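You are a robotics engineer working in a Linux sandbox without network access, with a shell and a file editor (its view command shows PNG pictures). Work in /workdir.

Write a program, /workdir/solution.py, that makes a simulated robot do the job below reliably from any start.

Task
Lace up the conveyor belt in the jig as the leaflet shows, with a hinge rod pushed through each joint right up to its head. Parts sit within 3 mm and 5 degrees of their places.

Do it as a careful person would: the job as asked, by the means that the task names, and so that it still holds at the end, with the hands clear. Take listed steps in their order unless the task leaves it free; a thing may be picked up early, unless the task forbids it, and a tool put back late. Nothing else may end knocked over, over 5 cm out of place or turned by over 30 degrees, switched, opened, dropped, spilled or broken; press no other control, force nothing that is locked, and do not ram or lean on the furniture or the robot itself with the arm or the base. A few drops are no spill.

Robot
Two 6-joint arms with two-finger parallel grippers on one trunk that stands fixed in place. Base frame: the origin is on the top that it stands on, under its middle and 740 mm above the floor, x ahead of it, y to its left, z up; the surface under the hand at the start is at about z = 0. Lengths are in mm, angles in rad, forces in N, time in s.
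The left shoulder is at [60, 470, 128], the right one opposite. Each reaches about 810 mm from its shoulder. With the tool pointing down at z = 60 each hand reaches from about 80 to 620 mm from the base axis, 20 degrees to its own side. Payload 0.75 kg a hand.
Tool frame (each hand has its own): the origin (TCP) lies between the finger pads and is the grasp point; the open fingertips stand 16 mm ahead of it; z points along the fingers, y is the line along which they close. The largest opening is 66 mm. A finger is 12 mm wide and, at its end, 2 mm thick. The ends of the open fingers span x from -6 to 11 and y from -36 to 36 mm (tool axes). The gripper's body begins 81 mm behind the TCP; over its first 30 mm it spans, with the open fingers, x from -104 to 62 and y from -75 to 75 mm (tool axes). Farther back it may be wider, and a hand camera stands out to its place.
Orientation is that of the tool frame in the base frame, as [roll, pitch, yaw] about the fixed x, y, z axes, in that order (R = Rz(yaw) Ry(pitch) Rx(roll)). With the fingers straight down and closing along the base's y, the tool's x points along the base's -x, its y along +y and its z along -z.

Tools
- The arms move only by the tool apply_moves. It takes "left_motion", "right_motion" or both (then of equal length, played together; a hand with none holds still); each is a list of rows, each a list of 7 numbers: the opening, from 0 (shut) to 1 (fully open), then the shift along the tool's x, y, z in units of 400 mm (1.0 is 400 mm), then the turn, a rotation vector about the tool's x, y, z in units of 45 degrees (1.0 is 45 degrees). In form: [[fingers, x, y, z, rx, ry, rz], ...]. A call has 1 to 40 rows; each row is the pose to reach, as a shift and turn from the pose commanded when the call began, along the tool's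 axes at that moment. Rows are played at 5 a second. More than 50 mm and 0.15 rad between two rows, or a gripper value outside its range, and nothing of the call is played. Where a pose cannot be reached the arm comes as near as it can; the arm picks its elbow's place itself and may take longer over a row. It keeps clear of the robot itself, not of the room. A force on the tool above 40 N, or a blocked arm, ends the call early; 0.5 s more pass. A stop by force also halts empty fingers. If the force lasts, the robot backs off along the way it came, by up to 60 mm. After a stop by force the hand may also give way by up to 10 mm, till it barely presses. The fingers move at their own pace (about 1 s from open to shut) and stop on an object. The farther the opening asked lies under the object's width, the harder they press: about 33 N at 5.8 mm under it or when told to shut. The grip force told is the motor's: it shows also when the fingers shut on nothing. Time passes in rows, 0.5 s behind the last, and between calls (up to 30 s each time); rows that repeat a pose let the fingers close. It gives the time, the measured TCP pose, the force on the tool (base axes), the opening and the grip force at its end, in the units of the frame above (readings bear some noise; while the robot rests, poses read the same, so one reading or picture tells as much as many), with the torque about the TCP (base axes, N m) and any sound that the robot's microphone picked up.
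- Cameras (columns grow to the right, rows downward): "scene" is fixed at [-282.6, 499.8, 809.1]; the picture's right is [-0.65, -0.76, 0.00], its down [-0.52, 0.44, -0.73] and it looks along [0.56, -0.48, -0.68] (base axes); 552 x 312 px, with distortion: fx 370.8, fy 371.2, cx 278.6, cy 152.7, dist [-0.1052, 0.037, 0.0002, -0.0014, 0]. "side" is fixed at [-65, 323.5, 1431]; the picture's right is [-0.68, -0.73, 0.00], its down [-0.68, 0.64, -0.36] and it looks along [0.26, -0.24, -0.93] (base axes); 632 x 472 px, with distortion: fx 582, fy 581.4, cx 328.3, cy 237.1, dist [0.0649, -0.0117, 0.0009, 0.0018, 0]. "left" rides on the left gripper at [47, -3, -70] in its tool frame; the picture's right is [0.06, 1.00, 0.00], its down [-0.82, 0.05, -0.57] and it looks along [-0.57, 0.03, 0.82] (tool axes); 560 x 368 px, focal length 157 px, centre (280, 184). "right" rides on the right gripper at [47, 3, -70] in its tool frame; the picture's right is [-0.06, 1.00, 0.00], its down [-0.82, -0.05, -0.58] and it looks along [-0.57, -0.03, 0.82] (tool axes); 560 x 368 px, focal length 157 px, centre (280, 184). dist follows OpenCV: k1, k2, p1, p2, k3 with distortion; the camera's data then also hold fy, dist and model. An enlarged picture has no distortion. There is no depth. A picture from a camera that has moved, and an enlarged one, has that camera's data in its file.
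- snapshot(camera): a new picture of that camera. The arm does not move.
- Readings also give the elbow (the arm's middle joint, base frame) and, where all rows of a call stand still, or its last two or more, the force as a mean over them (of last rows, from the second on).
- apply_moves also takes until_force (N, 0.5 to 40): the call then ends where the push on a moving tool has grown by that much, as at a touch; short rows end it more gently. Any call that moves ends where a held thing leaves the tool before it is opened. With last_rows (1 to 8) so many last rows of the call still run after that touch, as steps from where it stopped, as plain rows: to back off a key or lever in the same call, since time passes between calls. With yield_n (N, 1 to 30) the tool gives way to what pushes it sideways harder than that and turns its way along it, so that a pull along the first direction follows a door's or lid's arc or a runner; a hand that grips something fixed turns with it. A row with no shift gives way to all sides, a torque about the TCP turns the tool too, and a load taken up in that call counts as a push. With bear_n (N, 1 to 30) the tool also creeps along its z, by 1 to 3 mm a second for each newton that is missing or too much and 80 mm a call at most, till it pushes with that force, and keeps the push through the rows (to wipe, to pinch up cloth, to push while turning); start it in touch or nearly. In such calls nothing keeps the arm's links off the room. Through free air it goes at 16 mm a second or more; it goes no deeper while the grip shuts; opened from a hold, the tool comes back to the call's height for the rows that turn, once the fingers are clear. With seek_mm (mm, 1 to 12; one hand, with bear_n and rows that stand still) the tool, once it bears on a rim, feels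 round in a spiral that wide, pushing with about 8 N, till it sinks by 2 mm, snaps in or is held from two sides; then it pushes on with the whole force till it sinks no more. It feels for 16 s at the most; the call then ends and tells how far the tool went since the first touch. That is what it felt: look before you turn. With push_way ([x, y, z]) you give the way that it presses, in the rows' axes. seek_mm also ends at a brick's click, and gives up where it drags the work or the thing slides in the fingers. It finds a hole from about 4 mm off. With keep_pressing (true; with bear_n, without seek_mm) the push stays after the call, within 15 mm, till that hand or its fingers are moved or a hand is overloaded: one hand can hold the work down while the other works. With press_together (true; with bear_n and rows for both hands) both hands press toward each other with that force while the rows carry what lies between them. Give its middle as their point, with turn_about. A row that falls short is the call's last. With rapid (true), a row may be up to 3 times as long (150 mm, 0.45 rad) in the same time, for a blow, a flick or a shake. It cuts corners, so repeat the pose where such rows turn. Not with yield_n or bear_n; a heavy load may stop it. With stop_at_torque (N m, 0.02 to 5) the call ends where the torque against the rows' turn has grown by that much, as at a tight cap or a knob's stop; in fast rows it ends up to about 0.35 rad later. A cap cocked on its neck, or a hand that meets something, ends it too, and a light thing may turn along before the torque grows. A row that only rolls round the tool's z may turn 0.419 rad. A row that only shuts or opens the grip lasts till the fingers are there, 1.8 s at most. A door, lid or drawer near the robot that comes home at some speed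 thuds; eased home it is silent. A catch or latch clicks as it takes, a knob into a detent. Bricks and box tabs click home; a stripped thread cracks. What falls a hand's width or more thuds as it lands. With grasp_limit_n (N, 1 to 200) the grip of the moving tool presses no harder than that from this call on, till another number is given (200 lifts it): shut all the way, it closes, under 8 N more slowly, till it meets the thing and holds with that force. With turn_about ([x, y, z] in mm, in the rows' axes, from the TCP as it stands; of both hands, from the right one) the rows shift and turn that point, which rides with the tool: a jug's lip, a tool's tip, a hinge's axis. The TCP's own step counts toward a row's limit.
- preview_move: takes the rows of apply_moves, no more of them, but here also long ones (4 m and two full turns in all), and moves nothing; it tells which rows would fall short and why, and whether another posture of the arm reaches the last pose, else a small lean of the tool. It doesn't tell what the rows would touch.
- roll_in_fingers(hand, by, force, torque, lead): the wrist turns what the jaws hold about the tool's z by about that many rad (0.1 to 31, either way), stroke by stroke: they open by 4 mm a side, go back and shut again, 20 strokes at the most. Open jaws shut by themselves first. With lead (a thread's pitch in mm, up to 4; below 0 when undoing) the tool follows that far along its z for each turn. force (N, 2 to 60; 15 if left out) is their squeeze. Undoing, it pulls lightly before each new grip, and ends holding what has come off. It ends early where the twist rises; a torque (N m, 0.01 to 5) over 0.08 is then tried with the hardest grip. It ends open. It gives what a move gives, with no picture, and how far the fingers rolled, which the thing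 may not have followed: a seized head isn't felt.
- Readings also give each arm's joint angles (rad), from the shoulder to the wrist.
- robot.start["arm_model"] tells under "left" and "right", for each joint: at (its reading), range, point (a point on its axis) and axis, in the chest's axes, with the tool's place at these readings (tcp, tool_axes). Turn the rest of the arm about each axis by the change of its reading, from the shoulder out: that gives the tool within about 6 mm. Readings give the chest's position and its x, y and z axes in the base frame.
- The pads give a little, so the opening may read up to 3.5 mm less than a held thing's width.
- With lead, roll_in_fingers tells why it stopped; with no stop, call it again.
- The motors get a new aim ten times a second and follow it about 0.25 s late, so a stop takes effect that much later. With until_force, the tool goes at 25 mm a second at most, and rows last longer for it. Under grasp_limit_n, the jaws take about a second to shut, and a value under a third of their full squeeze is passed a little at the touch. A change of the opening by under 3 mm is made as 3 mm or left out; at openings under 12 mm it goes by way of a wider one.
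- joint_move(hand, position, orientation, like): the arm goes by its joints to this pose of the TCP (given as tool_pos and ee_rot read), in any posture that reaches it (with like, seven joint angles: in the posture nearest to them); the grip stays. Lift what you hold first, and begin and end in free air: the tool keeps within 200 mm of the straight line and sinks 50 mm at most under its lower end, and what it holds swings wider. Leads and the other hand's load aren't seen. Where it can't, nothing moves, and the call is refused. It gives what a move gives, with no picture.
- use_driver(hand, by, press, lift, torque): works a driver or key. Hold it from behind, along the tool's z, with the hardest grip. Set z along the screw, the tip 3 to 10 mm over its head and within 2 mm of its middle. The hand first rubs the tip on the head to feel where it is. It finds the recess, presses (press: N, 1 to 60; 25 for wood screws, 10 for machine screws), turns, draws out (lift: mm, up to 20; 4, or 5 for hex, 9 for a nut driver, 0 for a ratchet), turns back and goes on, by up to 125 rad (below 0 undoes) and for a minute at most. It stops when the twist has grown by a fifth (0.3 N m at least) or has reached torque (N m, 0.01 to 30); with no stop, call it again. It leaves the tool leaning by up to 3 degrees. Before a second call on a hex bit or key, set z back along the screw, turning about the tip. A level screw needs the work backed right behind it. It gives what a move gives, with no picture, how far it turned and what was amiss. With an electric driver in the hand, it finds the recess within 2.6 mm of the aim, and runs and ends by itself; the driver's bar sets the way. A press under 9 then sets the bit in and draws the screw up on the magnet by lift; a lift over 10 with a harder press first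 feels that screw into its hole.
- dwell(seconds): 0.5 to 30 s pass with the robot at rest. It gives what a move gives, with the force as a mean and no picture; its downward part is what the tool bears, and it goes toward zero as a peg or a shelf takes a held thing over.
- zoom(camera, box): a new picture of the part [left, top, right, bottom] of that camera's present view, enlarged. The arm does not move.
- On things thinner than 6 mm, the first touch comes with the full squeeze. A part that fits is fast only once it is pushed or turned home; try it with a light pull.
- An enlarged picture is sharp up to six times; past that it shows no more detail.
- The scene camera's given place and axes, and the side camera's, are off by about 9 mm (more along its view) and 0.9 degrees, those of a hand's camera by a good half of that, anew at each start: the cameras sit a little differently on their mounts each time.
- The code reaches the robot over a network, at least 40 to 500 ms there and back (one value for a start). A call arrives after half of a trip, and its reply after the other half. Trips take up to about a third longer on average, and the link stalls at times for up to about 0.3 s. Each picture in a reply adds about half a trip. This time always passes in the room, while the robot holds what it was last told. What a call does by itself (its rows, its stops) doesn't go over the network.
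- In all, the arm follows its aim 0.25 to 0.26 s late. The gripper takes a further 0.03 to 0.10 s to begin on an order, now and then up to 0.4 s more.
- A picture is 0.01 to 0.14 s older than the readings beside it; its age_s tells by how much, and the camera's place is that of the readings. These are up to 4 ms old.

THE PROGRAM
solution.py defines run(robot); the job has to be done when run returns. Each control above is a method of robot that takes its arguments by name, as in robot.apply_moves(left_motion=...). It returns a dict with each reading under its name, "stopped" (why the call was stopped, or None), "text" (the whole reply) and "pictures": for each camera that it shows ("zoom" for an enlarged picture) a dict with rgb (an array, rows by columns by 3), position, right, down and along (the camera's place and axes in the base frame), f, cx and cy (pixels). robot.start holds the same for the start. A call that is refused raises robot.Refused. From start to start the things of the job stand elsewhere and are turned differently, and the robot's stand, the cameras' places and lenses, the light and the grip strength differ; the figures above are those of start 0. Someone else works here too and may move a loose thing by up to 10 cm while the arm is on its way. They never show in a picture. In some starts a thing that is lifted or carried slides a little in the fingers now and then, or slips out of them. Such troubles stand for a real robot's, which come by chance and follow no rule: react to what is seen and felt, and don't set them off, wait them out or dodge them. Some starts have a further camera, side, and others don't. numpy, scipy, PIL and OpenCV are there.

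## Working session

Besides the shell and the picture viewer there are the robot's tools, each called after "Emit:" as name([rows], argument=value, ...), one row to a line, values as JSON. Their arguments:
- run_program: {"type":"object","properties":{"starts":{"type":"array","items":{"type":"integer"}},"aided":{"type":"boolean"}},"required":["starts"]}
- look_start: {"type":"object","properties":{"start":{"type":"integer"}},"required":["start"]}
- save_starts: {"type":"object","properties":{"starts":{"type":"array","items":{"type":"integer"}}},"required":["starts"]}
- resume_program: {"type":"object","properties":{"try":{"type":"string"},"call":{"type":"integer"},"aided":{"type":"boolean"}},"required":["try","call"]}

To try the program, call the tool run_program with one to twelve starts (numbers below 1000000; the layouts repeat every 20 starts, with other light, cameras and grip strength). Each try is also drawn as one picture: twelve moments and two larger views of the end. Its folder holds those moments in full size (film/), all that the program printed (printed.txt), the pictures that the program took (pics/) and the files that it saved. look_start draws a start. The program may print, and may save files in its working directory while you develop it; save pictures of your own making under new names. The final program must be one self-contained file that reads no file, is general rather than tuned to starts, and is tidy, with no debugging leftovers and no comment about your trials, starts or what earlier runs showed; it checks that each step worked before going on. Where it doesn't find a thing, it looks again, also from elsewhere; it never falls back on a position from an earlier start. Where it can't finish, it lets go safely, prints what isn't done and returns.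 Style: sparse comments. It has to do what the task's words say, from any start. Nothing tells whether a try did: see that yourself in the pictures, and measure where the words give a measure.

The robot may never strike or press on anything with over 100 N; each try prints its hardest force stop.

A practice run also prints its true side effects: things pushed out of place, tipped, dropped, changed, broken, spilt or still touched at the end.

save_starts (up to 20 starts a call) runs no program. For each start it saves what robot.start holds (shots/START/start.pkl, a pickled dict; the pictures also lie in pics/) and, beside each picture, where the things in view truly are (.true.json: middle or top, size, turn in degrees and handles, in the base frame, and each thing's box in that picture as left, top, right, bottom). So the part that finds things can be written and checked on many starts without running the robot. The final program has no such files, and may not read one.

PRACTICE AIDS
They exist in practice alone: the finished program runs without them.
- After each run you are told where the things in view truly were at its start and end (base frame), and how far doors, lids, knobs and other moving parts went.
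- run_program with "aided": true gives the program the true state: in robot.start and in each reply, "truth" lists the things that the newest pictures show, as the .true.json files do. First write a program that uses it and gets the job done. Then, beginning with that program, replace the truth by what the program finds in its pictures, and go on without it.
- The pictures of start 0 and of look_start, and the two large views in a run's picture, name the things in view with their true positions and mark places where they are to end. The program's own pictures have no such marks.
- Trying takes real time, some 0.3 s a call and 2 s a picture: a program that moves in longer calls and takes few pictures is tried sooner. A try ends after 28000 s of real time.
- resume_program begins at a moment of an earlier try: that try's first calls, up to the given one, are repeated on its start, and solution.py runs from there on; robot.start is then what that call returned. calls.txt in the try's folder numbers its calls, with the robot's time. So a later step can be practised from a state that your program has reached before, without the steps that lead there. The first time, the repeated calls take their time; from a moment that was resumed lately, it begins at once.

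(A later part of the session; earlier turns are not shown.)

```bash
cd /workdir && cat src/c_map.py
```

```text
# ---------------------------------------------------------------- the map

LYING = {"blue": spread((40, 40, 0.3), (0.003, 0.003, 0.2)), "white": spread((30, 30, 0.3), (0.001, 0.004, 0.1))}
FALLEN = {"blue": spread(8, 0.12), "white": spread((15, 15, 10), (0.001, 0.1, 0.1))}
JOINT_OFFSET = np.array([.025, .04, .04, .06, .06, .05])
JOINT_DRIFT = np.array([.005, .009, .009, .010, .010, .010])


def ridges(white, cell):
    brush = cv2.getStructuringElement(cv2.MORPH_ELLIPSE, (int(7.5 / cell) * 2 + 1,) * 2)
    return np.clip(cv2.morphologyEx(np.log(cv2.blur(white, (3, 3)) + 10), cv2.MORPH_TOPHAT, brush) / 0.15, 0, 1)


def resting(kind, roll, pitch=0.0):
    """The pose of a module that is rolled about its length and touches the ground."""
    T = turn(0, pitch) @ turn(1, roll) @ shift(z=-THICK / 2)
    return shift(z=-apply(T, np.vstack(SHAPES[kind]))[:, 2].min()) @ T


class Thing:
    def __init__(self, kind, block=None, fallen=False):
        self.kind, self.block, self.fallen, self.base = kind, block, fallen, np.eye(4)
        self.slot, self.fin, self.seen, self.pinned, self.approaches = None, 0.0, None, False, 0
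        self.colour, self.middle = ("white", [ROD_LENGTH / 2, 0, 0]) if kind == "rod" else ("blue", [0, 0, THICK / 2])

    @property
    def parts(self):
        return SHAPES[self.kind]

    @property
    def hull(self):
        """A flat module is given room for a fin until it has been seen to have none."""
        return HULLS["flight" if self.kind == "flat" and self.slot is None and self.fin > -10 else self.kind]


class Map:
    """A Kalman filter over the things' poses and the errors of the arms' joint readings."""

    def __init__(self):
        self.x, self.P = np.zeros(0), np.zeros((0, 0))
        self.things, self.jig, self.falls = [], None, []

    def block(self, variances):
        n = len(self.x)
        self.x, self.P = np.r_[self.x, np.zeros(len(variances))], np.pad(self.P, (0, len(variances)))
        self.P[n:, n:] = np.diag(variances)
        return np.arange(n, len(self.x))

    def put(self, thing, T, S, beside=None):
        """Sets a thing's pose; beside another thing, it shares that one's error."""
        b = thing.block
        thing.base, self.x[b], self.P[b], self.P[:, b] = T, 0, 0, 0
        if beside:
            A = inv(self.pose(beside)) @ T
            J = np.transpose([twist(inv(A) @ step(e) @ A) for e in 1e-5 * np.eye(6)]) / 1e-5
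            self.P[b] = J @ self.P[beside.block]
            self.P[:, b] = self.P[:, beside.block] @ J.T
        self.loosen(thing, S)

    def loosen(self, thing, S):
        self.P[np.ix_(thing.block, thing.block)] += S

    def drift(self, block, travel):
        keep = np.exp(-0.02 - travel / 1.5)
        self.x[block] *= keep
        self.P[block] *= keep
        self.P[:, block] *= keep
        self.P[block, block] += JOINT_DRIFT ** 2 * (1 - keep ** 2)

    def pose(self, thing):
        return thing.base @ step(self.x[thing.block])

    def middle(self, thing):
        return apply(self.pose(thing), thing.middle)

    def camera(self, view):
        return view.arm.tool(view.q) @ view.arm.mount

    def relative(self, view, thing):
        return inv(self.camera(view)) @ self.pose(thing)

    def floor_at(self, p):
        x, y, _ = apply(inv(self.pose(self.jig)), p) if self.jig else (np.inf, 0, 0)
        return PLATE_Z if -237 < x < 55 and -82 < y < 88 else 0.0

    def on_jig(self, thing):
        return any(p[2] > PLATE_Z - 4 and self.floor_at(p) for p in apply(self.pose(thing), thing.hull[0][::3]))

    def near_fall(self, p):
        return any(norm(p[:2] - place[:2]) < 200 for place in self.falls)

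    # ------------------------------------------------------------ room

    def terrain(self, skip=None):
        """Boxes that stand on the table and cover what lies on it, each with the base frame in its own."""
        boxes = []
        for thing in self.things:
            if thing is not skip:
                T = self.pose(thing)
                level = inv(flat(T[0, 3], T[1, 3], 0, yaw_of(T) if thing.kind == "rod" else heading_of(T)))
                for points in (apply(level @ T, part) for part in thing.hull):
                    boxes.append((level, np.r_[points.min(0)[:2], -30], points.max(0)))
        if self.jig:
            J = inv(self.pose(self.jig))
            boxes += [(J, [-237, 76.5, -60], [55, 89, 15]), (J, [0, -72, -60], [55, 72, 23])]
            if skip is None or apply(self.pose(skip), skip.hull[0])[:, 2].min() < PLATE_Z - 4:
                boxes.append((J, [-237, -82, -60], [55, 89, 1]))
        return boxes

    def backdrop_gap(self, points):
        """Room before the leaflet and the wall. Their places are only known roughly, so it counts for less."""
        if not self.jig:
            return np.inf
        points = apply(inv(self.pose(self.jig)), points)
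        leaflet = box_gap(apply(inv(shift(55, 0, -PLATE_Z) @ turn(1, 0.47)), points), [0, -350, 0], [200, 195, 300])
        return 8 + 0.3 * min(leaflet, 250 - points[:, 0].max())

    def gap(self, points, terrain):
        return min(self.backdrop_gap(points), body_gap(points) + 8,
                   *(box_gap(apply(frame, points), low, high) for frame, low, high in terrain))

    @staticmethod
    def rise(points, terrain, floor):
        """How far points have to be lifted to pass over everything."""
        lifts = [0.0, floor - points[:, 2].min()]
        for frame, low, high in terrain:
            local = apply(frame, points)
            over = np.all((local > np.subtract(low, 16)) & (local < np.add(high, 16)), axis=1)
            lifts.append(high[2] + 13 - local[over, 2].min(initial=np.inf))
        return max(lifts)

    # ------------------------------------------------------------ measuring

    def linearise(self, view, thing):
        M, H = self.relative(view, thing), np.zeros((6, len(self.x)))
        back = inv(M)
        for i in np.r_[view.arm.offset, thing.block]:
            self.x[i] += 1e-5
            H[:, i] = twist(back @ self.relative(view, thing)) / 1e-5
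            self.x[i] -= 1e-5
        H[:, view.arm.wander] = H[:, view.arm.offset]
        return M, H

    def blocked(self, view, thing, T):
        """What may hide the outline of a thing at T, or has its colour."""
        mask, eye = view.hidden.copy(), inv(self.camera(view))
        for other in self.things:
            if other is not thing and other.kind != "rod" and not (thing.fallen and thing.kind == "rod"):
                view.paint(eye @ self.pose(other), other.parts, mask)
            if other.pinned:
                view.paint(eye @ self.pose(other) @ BORE, [barrel((-HEAD - 1, 5.5), (0, 5.5))], mask)
        if thing.kind == "end":
            view.paint(eye @ T, [CLAMP] + FENCE, mask)
        elif self.jig and not (thing.fallen and apply(T, thing.hull[0])[:, 2].max() > PLATE_Z + 3):
            view.paint(eye @ self.pose(self.jig), [CLAMP] + FENCE + PLATE * bool(T[2, 3] < PLATE_Z - 3), mask)
        return cv2.dilate(mask, np.ones((3, 3)))

    def measure(self, view, thing, start=None):
        M, H = self.linearise(view, thing)
        view.floor = spread(0.1 + 0.001 * norm(M[:3, 3]), 0.003)
        S = H @ self.P @ H.T + view.floor
        blocked = self.blocked(view, thing, self.pose(thing))
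        reach = np.clip(2.5 * np.sqrt(np.trace(S[:3, :3])) * view.f[0] / norm(M[:3, 3]) / np.sqrt(view.scale), 5, 10)
        reaches = (5, 4, 3, 2) if start is not None else (reach, reach, 4, 3, 2)
        return Fit(view, lambda M: view.outline(M, thing.parts, blocked), thing.colour, M, S, start, reaches)

    def fuse(self, view, thing, fit):
        soften = inv(np.eye(6) + fit.A @ view.floor)
        A, g, x0 = soften @ fit.A, soften @ fit.g, self.x.copy()
        for _ in range(3):
            M, H = self.linearise(view, thing)
            gain = self.P @ H.T @ inv(np.eye(6) + A @ H @ self.P @ H.T)
            self.x = x0 + gain @ (g - A @ (twist(inv(fit.M) @ M) + H @ (x0 - self.x)))
        self.P -= gain @ A @ H @ self.P
        self.P = (self.P + self.P.T) / 2
        thing.seen = view
        if thing.kind in ("flat", "flight") and thing.slot is None:
            self.tell_kind(view, thing, fit.M)

    def sight_bore(self, view, module):
        """Takes the mouth of a module's bore as a measurement across the line of sight."""
        M = self.relative(view, module)
        found = view.mouth(M @ BORE)
        if found is None:
            return False
        M = M @ BORE @ shift(0, *found) @ inv(BORE)
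        across = np.linalg.svd([inv(M)[:3, 3] - BORE[:3, 3]])[2][1:]
        J = np.c_[across, np.cross(BORE[:3, 3], across)] / 0.3
        view.floor = spread(0.1, 0.001)
        self.fuse(view, module, SimpleNamespace(M=M, A=J.T @ J, g=np.zeros(6)))
        MARKS.append(view.pixels(apply(M @ BORE, barrel((0, 3.6)))))  #D
        return True

    def tell_kind(self, view, thing, M):
        body = cv2.dilate(view.paint(M, SHAPES["flat"]), np.ones((4, 4))) | self.blocked(view, thing, self.pose(thing))
        fin = (cv2.erode(view.paint(M, [FIN]), np.ones((3, 3))) > 0) & (body == 0)
        thing.fin += np.clip(np.sum(np.where(view.blue[fin] > BLUE, 1, -1)) / view.scale ** 2, -100, 100)
        if abs(thing.fin) > 15:
            thing.kind = "flight" if thing.fin > 0 else "flat"

    def reverse(self, view, rod):
        """Turns a rod end for end in the map if its outline fits clearly better so."""
        M, blocked = self.relative(view, rod), self.blocked(view, rod, self.pose(rod))
        same, other = (Fit(view, lambda M: view.outline(M, rod.parts, blocked), "white", start, spread((3, 1, 0.3), 0.004))
                       for start in (M, M @ END_FOR_END))
        say(f'way {same.share:.2f}/{same.count:.0f} {other.share:.2f}/{other.count:.0f}')  #D
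        if other.share < same.share + 0.05 or other.count < max(same.count, 25):
            return False
        say('REVERSED', desc(self.pose(rod)).round())  #D
        self.put(rod, self.pose(rod) @ END_FOR_END, (FALLEN if rod.fallen else LYING)["white"])
        return True

    def exposed(self, view, thing, M=None):
        """The share of a thing's points that lie in the picture and not behind the fingers."""
        points = apply(self.relative(view, thing) if M is None else M, np.vstack(thing.parts))
        uv = view.pixels(points)
        u, v = uv[view.inside(uv) & (points[:, 2] > 5)].astype(int).T
        return np.sum(view.hidden[v, u] == 0) / len(points)

    def track(self, view, thing):
        if self.exposed(view, thing) < (0.25 if thing.slot is None else 0.1) or norm(self.relative(view, thing)[:3, 3]) > 520:
            return
        fit = self.measure(view, thing)
        if fit.share and not (fit.share > 0.75 and fit.surprise < 5):
            start = self.match(view, thing, self.pose(thing), 22, np.radians([-6, -3, 0, 3, 6]))[1]
            fit = self.measure(view, thing, inv(self.camera(view)) @ start)
        if fit.share > 0.62 and fit.count > 10 and fit.surprise < 6:
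            self.fuse(view, thing, fit)

    # ------------------------------------------------------------ finding

    def match(self, view, thing, T, radius, turns):
        """Template search over places near T, in the picture as laid flat on the plane of the thing."""
        C, cell, middle = self.camera(view), 1.0 if thing.kind == "rod" else 2.5, apply(T, thing.middle)
        half, margin, z = int(100 / cell), int(radius / cell), middle[2]
        where = view.ground(inv(C), middle, half + margin, cell, z)
        if thing.kind == "rod":
            evidence = 2 * ridges(sample(view.white, where), cell) - 1
        else:
            evidence = np.clip((sample(view.blue, where) - BLUE) * 6, -1, 1)
        taken = view.hidden if thing.kind == "end" else self.blocked(view, thing, T)
        evidence *= sample(1 - taken.astype(np.float32), where, cv2.BORDER_CONSTANT)
        best = (-1.0, T)
        for angle in turns:
            turned = shift(*middle) @ turn(2, angle) @ shift(*-middle) @ T
            shape = np.zeros((2 * half + 1, 2 * half + 1), np.float32)
            for part, value in [(p, 1) for p in thing.parts] + [(CLAMP, 0)] * (thing.kind == "end"):
                rays = apply(turned, part) - C[:3, 3]
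                cast = C[:2, 3] + rays[:, :2] * (z - C[2, 3]) / np.minimum(rays[:, 2:], -1)
                corners = np.round(((cast - middle[:2]) / cell + half) * 16).astype(np.int32)
                cv2.fillConvexPoly(shape, cv2.convexHull(corners), value, shift=4)
            template = (1.5 * shape - 0.5 * cv2.dilate(shape, np.ones((7, 7)))) / max(shape.sum(), 1) ** 0.5
            _, score, _, (i, j) = cv2.minMaxLoc(cv2.matchTemplate(evidence, template, cv2.TM_CCORR))
            if score > best[0]:
                best = (score, shift((i - margin) * cell, (j - margin) * cell) @ turned)
        return best

    def adopt(self, view, kind, T, fallen=False):
        """Takes a thing at T into the map if the picture bears it out."""
        thing = Thing(kind, self.block(np.zeros(6)), fallen)
        self.put(thing, T, (FALLEN if fallen else LYING)[thing.colour])
        fit = self.measure(view, thing, self.relative(view, thing))
        if (fit.share < 0.75 or fit.count < (12 if kind == "end" else 20) or fit.surprise > 5
                or self.exposed(view, thing, fit.M) < 0.6):
            self.x, self.P = self.x[:-6], self.P[:-6, :-6]
            return False
        self.fuse(view, thing, fit)
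        self.things = [t for t in self.things if t.slot is not None or t.colour != thing.colour or t.seen is view
                       or norm(self.middle(t) - self.middle(thing)) > (18 if kind == "rod" else 40)]
        self.things.append(thing)
        if kind == "end":
            self.jig, thing.slot = thing, 0
        return True

    def fresh_patch(self, view, tried):
        """The nearest blue patch that nothing in the map explains: its pixels, place and area."""
        C, known, patches = self.camera(view), view.hidden | tried, []
        for thing in self.things:
            if thing.kind != "rod" and (thing.seen is view or thing.slot is not None):
                view.paint(self.relative(view, thing), thing.parts, known)
        fresh = (view.blue > BLUE) & (cv2.dilate(known, np.ones((7, 7))) == 0)
        count, labels, stats, centres = cv2.connectedComponentsWithStats(fresh.astype(np.uint8))
        for k in range(1, count):
            ray = C[:3, :3] @ np.r_[(centres[k] - view.centre) / view.f, 1]
            depth = (10 - C[2, 3]) / min(ray[2], -1e-3)
            p = C[:3, 3] + depth * ray
            area = stats[k, cv2.CC_STAT_AREA] * (depth / view.f[0]) ** 2
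            if area > 1000 and -ray[2] > 0.6 * norm(ray) and -100 < p[0] < 720 and abs(p[1]) < 600:
                patches.append((depth * norm(ray), k, p, area))
        if patches:
            _, k, p, area = min(patches)
            return labels == k, p, area

    def discover_modules(self, view):
        tried = view.blank()
        for _ in range(10):
            patch = self.fresh_patch(view, tried)
            if patch is None:
                return
            pixels, p, area = patch
            options = []
            for kind in ("flat", "flight") + ("end",) * (self.jig is None):
                turns = np.radians(np.arange(-40, 41, 5) if kind == "end" else np.arange(0, 180, 7.5))
                T = flat(p[0], p[1], PLATE_Z if kind == "end" else self.floor_at(p), 0)
                options.append((*self.match(view, Thing(kind), T, 50 if area < 12000 else 110, turns), kind))
            options.sort(key=lambda o: -o[0])
            if self.near_fall(p):
                found = self.adopt(view, *self.fallen_module(view, options[0][1]), fallen=True)
            else:
                found = any(self.adopt(view, kind, T) for _, T, kind in options[:2])
            if not found:
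                tried[pixels] = 1

    def fallen_module(self, view, level):
        """The kind and pose of a module near a level guess, which may lean, stand on edge or lie on its back."""
        C, options, fits = self.camera(view), [], []
        turns = np.radians([a + b for a in (0, 180) for b in (-14, -7, 0, 7, 14)])
        for kind, roll, pitch in product(("flat", "flight"), np.radians(np.arange(0, 181, 30)), (0, 0.24, -0.24)):
            if kind == "flat" or roll < 2.2:
                thing = Thing(kind, fallen=True)
                options.append((*self.match(view, thing, level @ resting(kind, roll, pitch), 40, turns), thing))
        for _, T, thing in sorted(options, key=lambda o: -o[0])[:10]:
            blocked = self.blocked(view, thing, T)
            fit = Fit(view, lambda M: view.outline(M, thing.parts, blocked), "blue", inv(C) @ T, spread(12, 0.2),
                      reaches=(8, 6, 4, 3, 2))
            fits.append((fit.count * fit.share ** 3, thing.kind, C @ fit.M))
            say('   fallen', thing.kind, desc(T).round(), desc(C @ fit.M).round(), f'{_:.1f} {fit.share:.2f} {fit.count:.0f}')  #D
        return max(fits, key=lambda f: f[0])[1:]

    def discover_rods(self, view):
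        C, half, cell = self.camera(view), 170, 1.5
        middle = C[:3, 3] + 0.25 * (C[2, 3] - RACK_Z) * C[:3, 2]
        where = view.ground(inv(C), middle, half, cell, RACK_Z)
        known = view.hidden.copy()
        for thing in self.things:
            if thing.kind == "rod" and thing.seen is view:
                view.paint(self.relative(view, thing), thing.parts, known)
        free = sample(1 - cv2.dilate(known, np.ones((5, 5))).astype(np.float32), where, cv2.BORDER_CONSTANT)
        evidence = ridges(sample(view.white, where), cell) * free
        score, angles = np.zeros_like(evidence), np.zeros_like(evidence)
        for angle in np.arange(0, 180, 2.0):
            warp = cv2.getRotationMatrix2D((half, half), angle, 1)
            level = cv2.warpAffine(evidence, warp, evidence.shape)
            line, longer = (cv2.blur(level, (n, 3), borderType=cv2.BORDER_CONSTANT) for n in (101, 131))
            line -= 0.6 * (131 * longer - 101 * line) / 30 + (np.roll(line, 6, 0) + np.roll(line, -6, 0)) / 2
            line = cv2.warpAffine(line, warp, evidence.shape, flags=cv2.INTER_LINEAR | cv2.WARP_INVERSE_MAP)
            angles[line > score], score = angle, np.maximum(score, line)
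        found = []
        while score.max() > 0.45 and len(found) < 8:
            at = np.array(cv2.minMaxLoc(score)[3])
            angle = np.radians(angles[at[1], at[0]])
            found.append(view.rod_along(inv(C) @ flat(*middle[:2] + (at - half) * cell, RACK_Z, angle)))
            ends = at + np.outer([80, -80], [np.cos(angle), np.sin(angle)])
            cv2.line(score, *map(tuple, ends.astype(int).tolist()), 0, 14)
        for ends in (ends for ends in found if ends is not None):
            C = self.camera(view)
            rays = ends @ C[:3, :3].T
            rays *= (RACK_Z - C[2, 3]) / rays[:, 2:]
            fallen = self.near_fall(C[:3, 3] + rays.mean(0))
            head, tip = C[:3, 3] + rays * (ROD_LENGTH / norm(rays[1] - rays[0]) if fallen else 1)
            T = flat(*(head + tip) / 2, np.arctan2(*(tip - head)[1::-1])) @ shift(-ROD_LENGTH / 2)
            if -15 < T[2, 3] < 70:
                self.adopt(view, "rod", T, fallen)
```

```bash
cd /workdir && cat src/d_arm.py src/z_debug.py build.py sm.sh
```

```text
# ---------------------------------------------------------------- the arms

FRICTION_LAG = np.array([4, 9, 6, 2.5, 2, 5]) * 1e-3
REACH = 600.0


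class Setback(Exception):
    """A step did not work out; it may be tried again."""


def reported_pose(reply, side):
    T = shift(*reply[side + "_tool_pos"])
    T[:3, :3] = Rotation.from_euler("xyz", reply[side + "_ee_rot"]).as_matrix()
    return T


def reported_camera(picture):
    T = shift(*picture["position"])
    T[:3, :3] = Rotation.from_matrix(np.transpose([picture[k] for k in ("right", "down", "along")])).as_matrix()
    return T


class Arm:
    def __init__(self, robot, world, side):
        self.robot, self.world, self.side = robot, world, side
        self.offset, self.wander = world.block(JOINT_OFFSET ** 2), world.block(JOINT_DRIFT ** 2)
        self.note(robot.start)
        picture = robot.start["pictures"][side]
        self.nominal = inv(reported_pose(robot.start, side)) @ reported_camera(picture)
        self.focal, self.size = picture["f"], picture["rgb"].shape[:2]
        self.mount, self.q_seen = self.nominal, self.q
        self.command, self.synced = forward(self.q, side), False
        self.sag, self.opening = np.array([0, 0.012, 0, 0, 0, 0]), OPEN
        self.held = self.hold = self.origin = None
        self.gripped, self.failures = 0.0, 0

    def note(self, reply):
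        self.q, self.width = joints(reported_pose(reply, self.side), self.side), reply[self.side + "_grip_width"]

    def misreading(self):
        return self.world.x[self.offset] + self.world.x[self.wander]

    def tool(self, q=None):
        """The tool's true pose, as far as the pictures have shown it."""
        return forward((self.q if q is None else q) + self.misreading(), self.side)

    def dropped(self):
        return bool(self.held) and self.width < 0.5 * self.gripped

    def body(self):
        hand = hand_points(round(self.gripped if self.held else self.opening))
        return np.vstack([hand, apply(self.hold, np.vstack(HULLS[self.held.kind]))]) if self.held else hand

    def slack(self, T):
        """How far a pose is from the arm's limits and from the robot's own body, roughly in mm."""
        q, wrist = joints(T, self.side) - self.misreading() - self.sag, wrist_of(T, self.side)
        forearm = np.outer(np.linspace(0.5, 1, 12), wrist[:2]) + [60, 470 * SIDES[self.side]]
        return min(REACH - norm(wrist), norm(wrist[:2]) - 110, norm(forearm, axis=1).min() - 55,
                   200 * min(1.19 - q[1], 3.0 - q[2], 2.14 - q[4], q[4] - 0.3, 2.97 - abs(q[5])),
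                   body_gap(apply(forward(q, self.side), hand_points(36))) - 2)

    def between(self, A, B, pace):
        """Poses from A to B, turning the way round that the last joint allows."""
        swing = [joints(T, self.side)[0] for T in (A, B)]
        spin = wrap(heading_of(B) - swing[1]) - wrap(heading_of(A) - swing[0]) + swing[1] - swing[0]
        tilt = twist(inv(turn(2, spin) @ A) @ B)[3:]
        count = int(max(norm(B[:3, 3] - A[:3, 3]) / pace, np.hypot(spin, norm(tilt)) / min(0.1, pace / 250 + 0.01))) + 1
        poses = []
        for t in np.arange(1, count + 1) / count:
            T = turn(2, t * spin) @ A @ pose(r=t * tilt)
            T[:3, 3] = (1 - t) * A[:3, 3] + t * B[:3, 3]
            wrist = wrist_of(T, self.side)
            T[:2, 3] -= wrist[:2] * max(0, 1 - np.sqrt(max(REACH ** 2 - wrist[2] ** 2, 1)) / norm(wrist[:2]))
            poses.append(T)
        return poses

    def path(self, poses, pace):
        path = [self.tool()]
        for T in poses:
            path += self.between(path[-1], T, pace)
        return path

    def play(self, commands):
        for k in range(0, len(commands), 24):
            rows = [[self.opening / OPEN, *twist(inv(self.command) @ T) / np.repeat([400, np.pi / 4], 3)]
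                    for T in commands[k:k + 24]]
            reply = self.robot.apply_moves(**{self.side + "_motion": np.array(rows).tolist()})
            self.command = commands[k:k + 24][-1]
            self.note(reply)
            if "left the tool" in reply["text"]:
                self.width = 0.0
            if reply["stopped"] or "short" in reply["text"]:
                self.command, self.synced = forward(self.q, self.side), False
            if self.dropped():
                raise Setback("the part slipped out of the hand")
            if reply["stopped"] or "short" in reply["text"]:
                raise Setback(f"the {self.side} arm was stopped")

    def move(self, *poses, pace=30, learn=0.7):
        """Moves through true poses. The commands lead by the joints' friction lag and allow for their sag."""
        Q = np.array([joints(T, self.side) for T in self.path(poses, pace)]) - self.misreading()
        lead, commands = np.zeros(6), []
        for before, q in zip(Q, Q[1:]):
            lead = np.clip(lead + (q - before) / 0.0015, -1, 1)
            commands.append(forward(q + lead * FRICTION_LAG - self.sag, self.side))
        self.play(commands + commands[-1:])
        LOG.append(('move', self.side, pace, learn, Q, lead, self.sag.copy(), self.q, self.held is not None))  #D
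        self.sag += learn * np.clip(self.q - Q[-1], -0.02, 0.02)

    def synchronise(self):
        """Rows count from the commanded pose, which only an absolute move makes known exactly."""
        if not self.synced:
            target = forward(self.q - self.sag, self.side)
            angles = Rotation.from_matrix(target[:3, :3]).as_euler("xyz")
            try:
                self.note(self.robot.joint_move(hand=self.side, position=target[:3, 3].tolist(), orientation=angles.tolist()))
                self.command, self.synced = target, True
            except self.robot.Refused:
                pass

    def fingers(self, opening):
        self.opening = opening
        self.play([self.command] * 2)

    def picture(self, around=None, scale=1.0):
        """A picture; enlarged about a point in the tool's frame if one is given."""
        if around is None:
            picture = self.robot.snapshot(camera=self.side)["pictures"][self.side]
        else:
            p, size = apply(inv(self.mount), around), np.array(self.size[::-1])
            corner = np.clip(p[:2] / p[2] * self.focal + size / 2 - size / scale / 2, 0, size - size / scale)
            picture = self.robot.zoom(camera=self.side, box=np.r_[corner, corner + size / scale].tolist())["pictures"]["zoom"]
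        view = View(picture, picture["f"] / self.focal)
        view.arm, view.q = self, joints(reported_camera(picture) @ inv(self.nominal), self.side)
        view.hidden = cv2.dilate(view.paint(inv(self.mount), finger_parts(self.width)), np.ones((3, 3)))
        self.world.drift(self.wander, norm(view.q - self.q_seen))
        self.q_seen = view.q
        SHOTS.append((view, picture))  #D
        return view

    def calibrate(self):
        self.mount, share = camera_mount(self.picture([0, 0, 0], 2.3), self.side, self.width)
        return share > 0.8

    def grasp(self, thing, T, low, high):
        """Shuts the fingers on a thing that lies at T; the width tells whether they have it."""
        self.fingers(0)
        say('width', self.width)  #D
        if not low < self.width < high:
            self.fingers(high + 10)
            raise Setback("the fingers did not close on the part")
        self.held, self.hold, self.origin, self.gripped = thing, inv(self.tool()) @ T, self.world.pose(thing), self.width
        self.failures = 0
        if thing.kind == "rod":
            self.hold[1, 3] -= apply(self.hold, [ROD_GRIP_AT, 0, 0])[1]
        self.world.things.remove(thing)

    def release(self, opening):
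        self.held = None
        self.fingers(opening)

    def check_hold(self, view):
        """Measures where the held thing sits in the hand; it may have slid or swung in the fingers."""
        thing, M0 = self.held, inv(self.mount) @ self.hold
        if thing.kind == "rod":
            S, reaches, hidden, needed = spread((3, 1, 1.5), (0.001, 0.04, 0.012)), (10, 8, 5, 3, 2), view.hidden, 0.3
        else:
            S, reaches, hidden, needed = spread(3, 0.05), (12, 8, 5, 3, 2), view.hidden.copy(), 0.5
            for other in self.world.things:
                if other.kind != "rod":
                    view.paint(self.world.relative(view, other), other.parts, hidden)

        def fitted(M):
            return Fit(view, lambda M: view.outline(M, thing.parts, hidden), thing.colour, M, S, reaches=reaches)

        fit = fitted(M0)
        if fit.share < 0.8:
            pivot = shift(FINGER_X, 0, FINGER_Z - 4)
            swings = [*product((0, 1, 2), (-0.3, -0.15, 0.15, 0.3)), (1, -0.45), (1, 0.45)]
            swung = [fitted(inv(self.mount) @ pivot @ turn(*swing) @ inv(pivot) @ self.hold) for swing in swings]
            fit = max([fit] + [f for f in swung if f.share > fit.share + 0.15], key=lambda f: f.count * f.share)
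        say('hold', f'{fit.share:.2f} n {fit.count:.0f}', twist(inv(M0) @ fit.M) * [1, 1, 1, 57, 57, 57], 'w', self.width); FITS.append((view, fit))  #D
        if fit.share < needed:
            raise Setback("the part is not in the hand as it was")
        self.hold = self.mount @ fit.M

    def mask_held(self, view):
        view.hidden = view.hidden | cv2.dilate(view.paint(inv(self.mount) @ self.hold, self.held.parts), np.ones((3, 3)))


import pickle, traceback, os, warnings
warnings.simplefilter('ignore')
np.set_printoptions(suppress=True, linewidth=200, precision=1)
LOG, SHOTS, FITS, LINES, REPLIES, MARKS = [], [], [], [], [], []
SAVE = True
def say(*a):
    LINES.append(' '.join(str(x) for x in a))
def desc(T): return np.r_[T[:3,3],Rotation.from_matrix(T[:3,:3]).as_euler('xyz',degrees=True)].round(2)
_measure = Map.measure
def measure(self, view, thing, start=None):
    fit = _measure(self, view, thing, start); FITS.append((view, fit))
    view.__dict__.setdefault('notes', []).append(f"{thing.kind}{thing.slot if thing.slot is not None else ''}{'*' if start is not None else ''}:{fit.share:.2f}/{fit.count:.0f}" + (f"/s{fit.surprise:.1f}" if fit.share else ''))
    return fit
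Map.measure = measure
def shown(job, view):
    n = len(SHOTS); im = SHOTS[-1][1]['rgb'][..., ::-1].copy()
    if not hasattr(view, 'told'): say(f'  [{n}] call {len(REPLIES) - 1}', view.arm.side[0], *[x for x in getattr(view, 'notes', []) if '0.00/0' not in x])
    view.told = True
    for m in MARKS: cv2.polylines(im, [np.round(m * 16).astype(np.int32)], True, (0, 255, 255), 1, cv2.LINE_AA, 4)
    MARKS.clear()
    for v, f in FITS:
        if v is view and f.share:
            for u, g in zip(v.pixels(apply(f.M, f.points)), f.good):
                cv2.circle(im, tuple(np.round(u * 16).astype(int).tolist()), 8, (0, 255, 0) if g else (0, 0, 255), -1, cv2.LINE_AA, 4)
    cv2.putText(im, str(n), (5, 360), 0, .7, (0, 255, 255), 2)
    if SAVE: cv2.imwrite(f'v{n:03d}.jpg', im, [cv2.IMWRITE_JPEG_QUALITY, 92])
    FITS[:] = [x for x in FITS if x[0] is view]
    if len(SHOTS) > 1: SHOTS[-2] = None
class Tap:
    def __init__(s, robot): s.r = robot; s.start = robot.start; s.Refused = robot.Refused; REPLIES.append(('start', {}, robot.start))
    def __getattr__(s, name):
        def call(**kw):
            r = getattr(s.r, name)(**kw); REPLIES.append((name, kw, r))
            if name == 'apply_moves' and (r['stopped'] or 'short' in r['text']): say('STOP', len(REPLIES) - 1, r['stopped'], r['text'][:300])
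            return r
        return call
_run = run
def run(robot):
    try: _run(Tap(robot))
    except Exception: say(traceback.format_exc()); print('EXC', traceback.format_exc()[-300:])
    finally:
        open('log.txt', 'w').write('\n'.join(LINES) + '\n'); pickle.dump((REPLIES, LOG), open('rec.pkl', 'wb'))
import glob,sys,re
final='final' in sys.argv
s=''.join(open(f).read() for f in sorted(glob.glob('/workdir/src/[a-%s]_*.py'%('y' if final else 'z'))))
if final: s=''.join(l for l in s.splitlines(True) if not l.rstrip().endswith('#D'))
open('/workdir/solution.py','w').write(s);compile(s,'solution.py','exec');print(len(s.splitlines()),'lines')
#!/bin/bash
# summary of runs: sm.sh 019
for d in /workdir/runs/$1_start*; do echo "== $(basename $d): $(tail -1 $d/printed.txt | cut -c1-100)"; grep -E "^(SETBACK|REVERSED|REAIM|DROP|STOP|found|aside|Trace|[A-Za-z]*Error)" $d/log.txt | grep -v "slipped out" | cut -c1-100 | uniq -c | head -${2:-16}
echo "   slides:$(grep -E '^(seen|slide [-0-9])' $d/log.txt | awk '/^seen/{printf " "; next} {printf "|"}') joints: $(grep -c '^joint' $d/log.txt) sticks: $(awk '/^in /&&$5<$2-5{printf "%s ",$2}' $d/log.txt) gaps: $(grep '^gap' $d/log.txt | awk '{if($2>12)printf "L ";else printf "%.1f ", $2}') $(grep ^stretch $d/log.txt | cut -c1-14)"; done
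```

```bash
cd /workdir && sed -n 1,300p src/e_job.py
```

```text
# ---------------------------------------------------------------- the job

VIEWPOINTS = {"right": [(320, -400, 260, 90), (320, -210, 240, 90), (250, -330, 230, 130), (400, -300, 230, 50),
                        (330, -120, 200, 90), (200, -250, 240, 90), (400, -450, 220, 90)],
              "left": [(300, 400, 260, -90), (300, 220, 260, -90), (330, 20, 170, -180), (420, 300, 230, 0),
                       (230, 250, 230, -170), (440, 250, 220, -90), (170, 170, 240, -90), (330, 480, 230, -40)]}
KNUCKLE_COSTS = {9.5: 0, -28.5: 4, 47.5: 5}
LEAN_COSTS = {15: 0, 24: 3, 8: 4, 0: 8, 33: 8}
ROD_GRIP = fingers_at(ROD_GRIP_AT, 0, -4, 0, 0.17)
HOPELESS = 150.0


def knuckle_grip(y, lean, heading=np.pi):
    """Tool pose in a module's frame, astride the near knuckle at y and leaning outward by so many degrees."""
    lean = np.radians(lean)
    return shift(-22, y, 8) @ turn(1, -lean) @ fingers_at(0, 0, -4 - 3 * np.sin(lean) ** 2, heading)


def strain(*margins):
    """A cost that grows steeply as margins run out."""
    return np.sum(20 * np.exp(np.minimum(-np.array(margins) / 4, 20)) + 0.15 * np.maximum(25 - np.array(margins), 0))


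class Job:
    def __init__(self, robot):
        self.robot, self.world = robot, Map()
        self.arms = {side: Arm(robot, self.world, side) for side in SIDES}
        self.belt, self.done, self.tried = {}, set(), []

    # ------------------------------------------------------------ getting about

    def travel(self, arm, goal):
        """Goes to a pose low over whatever lies between, turning where there is room."""
        world, here, body, terrain = self.world, arm.tool(), arm.body(), self.world.terrain()
        routes, options = [[goal]], []
        for x, y in ((270, 230), (330, 330), (220, 130)):
            hub = [shift(x - T[0, 3], y * SIDES[arm.side] - T[1, 3]) @ T for T in (here, goal)]
            routes += [[hub[0], goal], [hub[1], goal], [*hub, goal]]
        for route in routes:
            path = arm.path(route, 22)
            floor = 38 if arm.held else 65
            heights = np.array([T[2, 3] + world.rise(apply(T, body), terrain, floor) for T in path])
            apart = np.maximum(abs(np.subtract.outer(*[np.arange(len(path))] * 2)) - 1, 0)
            path = [shift(z=z - T[2, 3]) @ T for z, T in zip((heights - 10 * apart).max(1), path)]
            gaps = [min(world.gap(apply(T, body), []), arm.slack(T) + 8) for T in path]
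            options.append((min(gaps) - min(12, gaps[0], gaps[-1]) + 0.01 * np.mean(np.minimum(gaps, 30)), path))
            if options[-1][0] > -1:
                break
        say('route', np.round([o[0] for o in options], 1))  #D
        arm.move(*max(options, key=lambda o: o[0])[1], goal, pace=25)

    def park(self, arm):
        s = SIDES[arm.side]
        if arm.tool()[1, 3] * s < 370 or arm.tool()[2, 3] < 200:
            self.travel(arm, fingers_at(300, 400 * s, 260, -s * np.pi / 2, -0.17))

    def use(self, side):
        for arm in self.arms.values():
            if arm.side != side:
                self.park(arm)
        return self.arms[side]

    # ------------------------------------------------------------ looking

    def look(self, arm, find=(), around=None, scale=1.0, hold=True):
        view, world = arm.picture(around, scale), self.world
        if arm.held:
            if hold:
                arm.check_hold(view)
            arm.mask_held(view)
        for thing in sorted(world.things, key=lambda t: norm(world.relative(view, t)[:3, 3])):
            world.track(view, thing)
        if "blue" in find:
            world.discover_modules(view)
        if "white" in find:
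            world.discover_rods(view)
        shown(self, view)  #D
        return view

    def loose(self, *kinds):
        return [t for t in self.world.things if t.kind in kinds and t.slot is None]

    def member(self, k):
        return self.belt[k] if k else self.world.jig

    def slot(self, k):
        return self.world.pose(self.member(k - 1)) @ shift(-PITCH)

    def bore(self, k):
        return self.world.pose(self.member(k - 1)) @ BORE

    def search(self, side, enough, at_least=0):
        """Looks from one place after another until enough has been found."""
        for n, (x, y, z, heading) in enumerate(VIEWPOINTS[side]):
            if n >= at_least and enough() or self.arms[side].held:
                break
            arm = self.use(side)
            arm.opening = OPEN
            self.travel(arm, fingers_at(x, y, z, np.radians(heading), -0.2))
            self.look(arm, find=("blue", "white") if side == "right" else ("blue",))
        return enough()

    def survey(self):
        for arm in self.arms.values():
            arm.synchronise()
            arm.calibrate()
        self.search("right", lambda: len(self.loose("rod")) >= 5, 2)
        self.search("left", lambda: self.world.jig and len(self.loose("flat")) >= 3 and len(self.loose("flight")) >= 2, 3)
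        say('map', *[f'{t.kind}{desc(self.world.pose(t))[[0, 1, 5]].round()}{t.fin:.0f}' for t in self.world.things])  #D
        if not self.world.jig:
            raise Setback("the jig was not found")

    def look_for(self, arm, colour, place):
        """Looks round a place for a part that fell or vanished there."""
        known, heading = list(self.world.things), heading_of(arm.tool())
        self.world.falls.append(place)
        arm.move(shift(z=max(1, 120 - arm.tool()[2, 3])) @ arm.tool(), pace=15)
        arm.opening = OPEN
        for x, y, z, spin in ((0, 0, 130, 0), (0, 0, 170, 0.9), (0, 0, 170, -0.9), (-70, 70, 170, 0), (-70, -70, 170, 0),
                              (80, 0, 170, 0), (0, 0, 220, 1.6), (0, 0, 220, -1.6)):
            goal = flat(*place[:2], 0, heading + spin) @ fingers_at(20 + x, y, z, 0)
            if min(arm.slack(goal), self.world.gap(apply(goal, arm.body()), [])) > 0:
                self.travel(arm, goal)
                self.look(arm, find=(colour,))
                if any(thing not in known for thing in self.world.things):
                    say('found', *[f'{t.kind}{desc(self.world.pose(t)).round()}' for t in self.world.things if t not in known])  #D
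                    return

    def confirm(self, arm, thing):
        world, kind, known = self.world, thing.kind, list(self.world.things)
        view = self.look(arm, find=("blue",) * (kind != "rod"))
        if thing.seen is not view:
            world.things = [t for t in world.things if t is not thing and (t.seen is view or not t.kind == kind == "rod")]
            if all(t in known for t in world.things):
                self.look_for(arm, thing.colour, world.middle(thing))
            raise Setback("the part is no longer where it was")
        if thing.kind != kind:
            raise Setback("the module is of the other kind")
        if kind == "rod" and world.reverse(view, thing):
            raise Setback("the rod lies the other way round")

    def reach_for(self, arm, thing, grip):
        """Comes down on a thing in steps, with a look after each."""
        def above(z):
            return shift(z=z) @ self.world.pose(thing) @ grip

        for side in (45, -45, 0) if thing.fallen else (0,):
            if not side or arm.slack(above(62) @ shift(y=side)) > 0:
                self.travel(arm, above(62) @ shift(y=side))
                self.confirm(arm, thing)
        arm.move(above(22), pace=10)
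        self.confirm(arm, thing)
        for _ in range(2):
            arm.move(above(8), pace=5)
            arm.move(above(0), pace=4, learn=0.3)
            self.confirm(arm, thing)
            say('pick err', (inv(above(0)) @ arm.tool())[:3, 3], desc(self.world.pose(thing)))  #D
            if norm(arm.tool()[:3, 3] - above(0)[:3, 3]) < 3:
                return
        raise Setback("the hand did not come down on the part")

    # ------------------------------------------------------------ modules

    def strain_in_jig(self, arm, k, grip):
        poses, terrain = [self.slot(k) @ shift(x, 0, z) @ grip for x, z in ((3, 0), (-31, 3))], self.world.terrain()
        return strain(min(map(arm.slack, poses)), min(self.world.gap(apply(T, PALM), terrain) for T in poses))

    def grips(self, module, arms, costs):
        """Ways to take a module, each with its cost; costs gives that of the grip itself, for an arm."""
        terrain = self.world.terrain(module)
        for (arm, *style), cost in costs.items():
            for flip in (np.eye(4), HALF_TURN):
                T = self.world.pose(module) @ flip @ knuckle_grip(*style)
                if arm in arms and T[2, 2] < -0.4 and arm.slack(T) > -6 and (style[1] or module.kind == "flat"):
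                    margins = (min(arm.slack(T), arm.slack(shift(z=60) @ T) + 8), apply(T, PALM)[:, 2].min() - 6,
                               self.world.gap(apply(T, hand_points(36)), terrain))
                    again = sum(a == b for old in self.tried for a, b in zip(old, (arm, *style)))
                    yield cost + strain(*margins) + 3 * again, module, arm, flip, style

    def choose_grip(self, modules, k, kind):
        """A grip that serves in the jig as well; failing that, one with which the module can be laid out better."""
        arms, options = [arm for arm in self.arms.values() if not arm.held], []
        direct = {(arm, y, lean): a + b + 4 * (arm.side == "right") + self.strain_in_jig(arm, k, knuckle_grip(y, lean))
                  for arm, (y, a), (lean, b) in product(arms, KNUCKLE_COSTS.items(), LEAN_COSTS.items())}
        for module in modules:
            if module.kind == kind and self.world.pose(module)[2, 2] > 0.75:
                options += self.grips(module, arms, direct)
        if min((o[0] for o in options), default=np.inf) > 50:
            aside = {(arm, y, lean, heading): 50 + a + 0.4 * abs(lean - 15) + 10 * (arm.side == "right")
                     for arm, (y, a), lean, heading in product(arms, KNUCKLE_COSTS.items(), range(0, 181, 10), (np.pi, 0))}
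            for module in modules:
                options += self.grips(module, arms, aside)
        best = min(options, key=lambda o: o[0], default=[np.inf])
        if best[0] > HOPELESS + 50:
            raise Setback("no module can be taken safely")
        say('grip', best[2].side, desc(self.world.pose(best[1]) @ best[3]).round(), best[4], f'cost {best[0]:.0f}')  #D
        return best[1:]

    def pick_module(self, k, kind):
        world = self.world
        if not any(self.search(side, lambda: self.loose(kind)) for side in ("left", "right")):
            raise Setback(f"no {kind} module was found")
        in_the_way = [module for module in self.loose("flat", "flight") if world.on_jig(module)]
        module, arm, flip, style = self.choose_grip(in_the_way or self.loose(kind), k, kind)
        self.tried.append((arm, *style))
        self.use(arm.side).opening = 36
        self.reach_for(arm, module, flip @ knuckle_grip(*style))
        arm.grasp(module, world.pose(module) @ flip, 14, 20)
        self.draw_clear(arm)
        arm.move(shift(z=30) @ arm.tool(), pace=8)
        return arm

    def draw_clear(self, arm):
        """Slides the held module out from the jig, under whose rim it may lie."""
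        J = self.world.pose(self.world.jig)
        points = apply(inv(J) @ arm.tool() @ arm.hold, SLAB)
        low = points[points[:, 2] < -9]
        moves = (distance * way for distance in range(0, 60, 4) for way in np.array([[0, 1, 0], [0, -1, 0], [-1, 0, 0]]))
        move = next((m for m in moves if not len(low) or box_gap(low + m, [-237, -82, -60], [55, 89, 60]) > 8), np.zeros(3))
        if move.any():
            say('draw clear', move)  #D
            arm.move(shift(*J[:3, :3] @ move + [0, 0, 1]) @ arm.tool(), pace=4, learn=0)

    def place_module(self, arm, k):
        """Sets the held module on the plate and slides it along the fence into mesh."""
        world, module, last = self.world, arm.held, self.member(k - 1)

        def at(x, y, z):
            return self.slot(k) @ shift(x, y, z) @ inv(arm.hold)

        def offset():
            return twist(inv(self.slot(k)) @ arm.tool() @ arm.hold) * [1, 1, 1, 57.3, 57.3, 57.3]  #D
            return (inv(self.slot(k)) @ arm.tool() @ arm.hold)[:3, 3]

        self.travel(arm, at(-28, -4, 29))
        views = [self.look(arm)]
        say('hover', offset())  #D
        for x, y, z, pace in ((-31, -3, 6, 8), (-25, -0.5, 3, 3)):
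            arm.move(at(x, y, z), pace=pace)
            views.append(self.look(arm))
        if last.seen not in views:
            self.world.loosen(last, spread((4, 4, 0.3), (0, 0, 0.03)))
            raise Setback("the end of the belt cannot be made out")
        say('seen', offset())  #D
        y = 2.0
        for wiggle in (-2.5, 3, -4, 4.5, 0):
            arm.move(at(-20, y, 1), at(-10, y, 0), pace=2.5, learn=0)
            say('slide', f'{y:.1f}', offset())  #D
            y = min(y, offset()[1] + 0.7)
            arm.move(at(-4, y, 0), pace=2.5, learn=0)
            say('slide on', offset())  #D
            if offset()[0] > -13:
                break
            y = np.clip(offset()[1] + wiggle, -5, 5)
            arm.move(at(-26, y - 2, 2), pace=4, learn=0)
        else:
            raise Setback("the knuckles did not mesh")
        arm.move(at(3, y, 0), pace=2.5, learn=0)
        say('slide home', offset())  #D
        arm.release(32)
        module.slot, module.fallen, self.belt[k] = k, False, module
        world.things.append(module)
        self.expect_in_place(k)
        arm.move(shift(-1, 0, 20) @ arm.tool(), pace=8, learn=0.3)

    def expect_in_place(self, k):
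        self.world.put(self.belt[k], self.slot(k), spread((3, 1.5, 0.2), (0.003, 0.003, 0.03)), beside=self.member(k - 1))

    def gape(self, k):
        """How far joint k stands open at its wider end; infinite if it is out of mesh."""
        x, y, _, _, _, yaw = twist(inv(self.slot(k)) @ self.world.pose(self.belt[k]))
        say('joint', k, np.round([x, y, np.degrees(yaw)], 1))  #D
        return HALF_LENGTH * abs(yaw) - x if x > -13 and abs(y) < 4.5 and abs(yaw) < 0.13 else np.inf

    def behind_belt(self, arm, T, x, z=0.0):
        """Tool pose whose shut fingers touch the back of a last module at T, once it has moved on by x."""
        grip = min((knuckle_grip(y, lean) for y, lean in product(KNUCKLE_COSTS, (15, 8, 0))),
                   key=lambda grip: self.strain_in_jig(arm, len(self.belt), grip) + 0.1 * abs(grip[1, 3]))
        return T @ shift(x - 11, 0, 2 + z) @ grip

    def sight_last(self, arm):
        last = self.belt[len(self.belt)]
        for x, z in ((8, 70), (-7, 95), (-22, 120)):
            arm.opening = 32
            self.travel(arm, self.behind_belt(arm, self.slot(last.slot), x, z))
            if self.look(arm) is last.seen:
                return True
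            self.world.loosen(last, spread((5, 3, 0), (0, 0, 0.05)))
        return False

    def shove(self, arm, T, gap):
        """Pushes the last module, which stands so far short of T, a little past there."""
        arm.opening = 0
        arm.move(*(self.behind_belt(arm, T, -gap - 7, z) for z in (25, 0)), pace=8)
        arm.move(self.behind_belt(arm, T, 9), pace=3, learn=0)
        say('shove', (inv(self.behind_belt(arm, T, 0)) @ arm.tool())[:3, 3], REPLIES[-1][2][arm.side + '_ft_force'])  #D
        arm.move(self.behind_belt(arm, T, -4), pace=4, learn=0)
```

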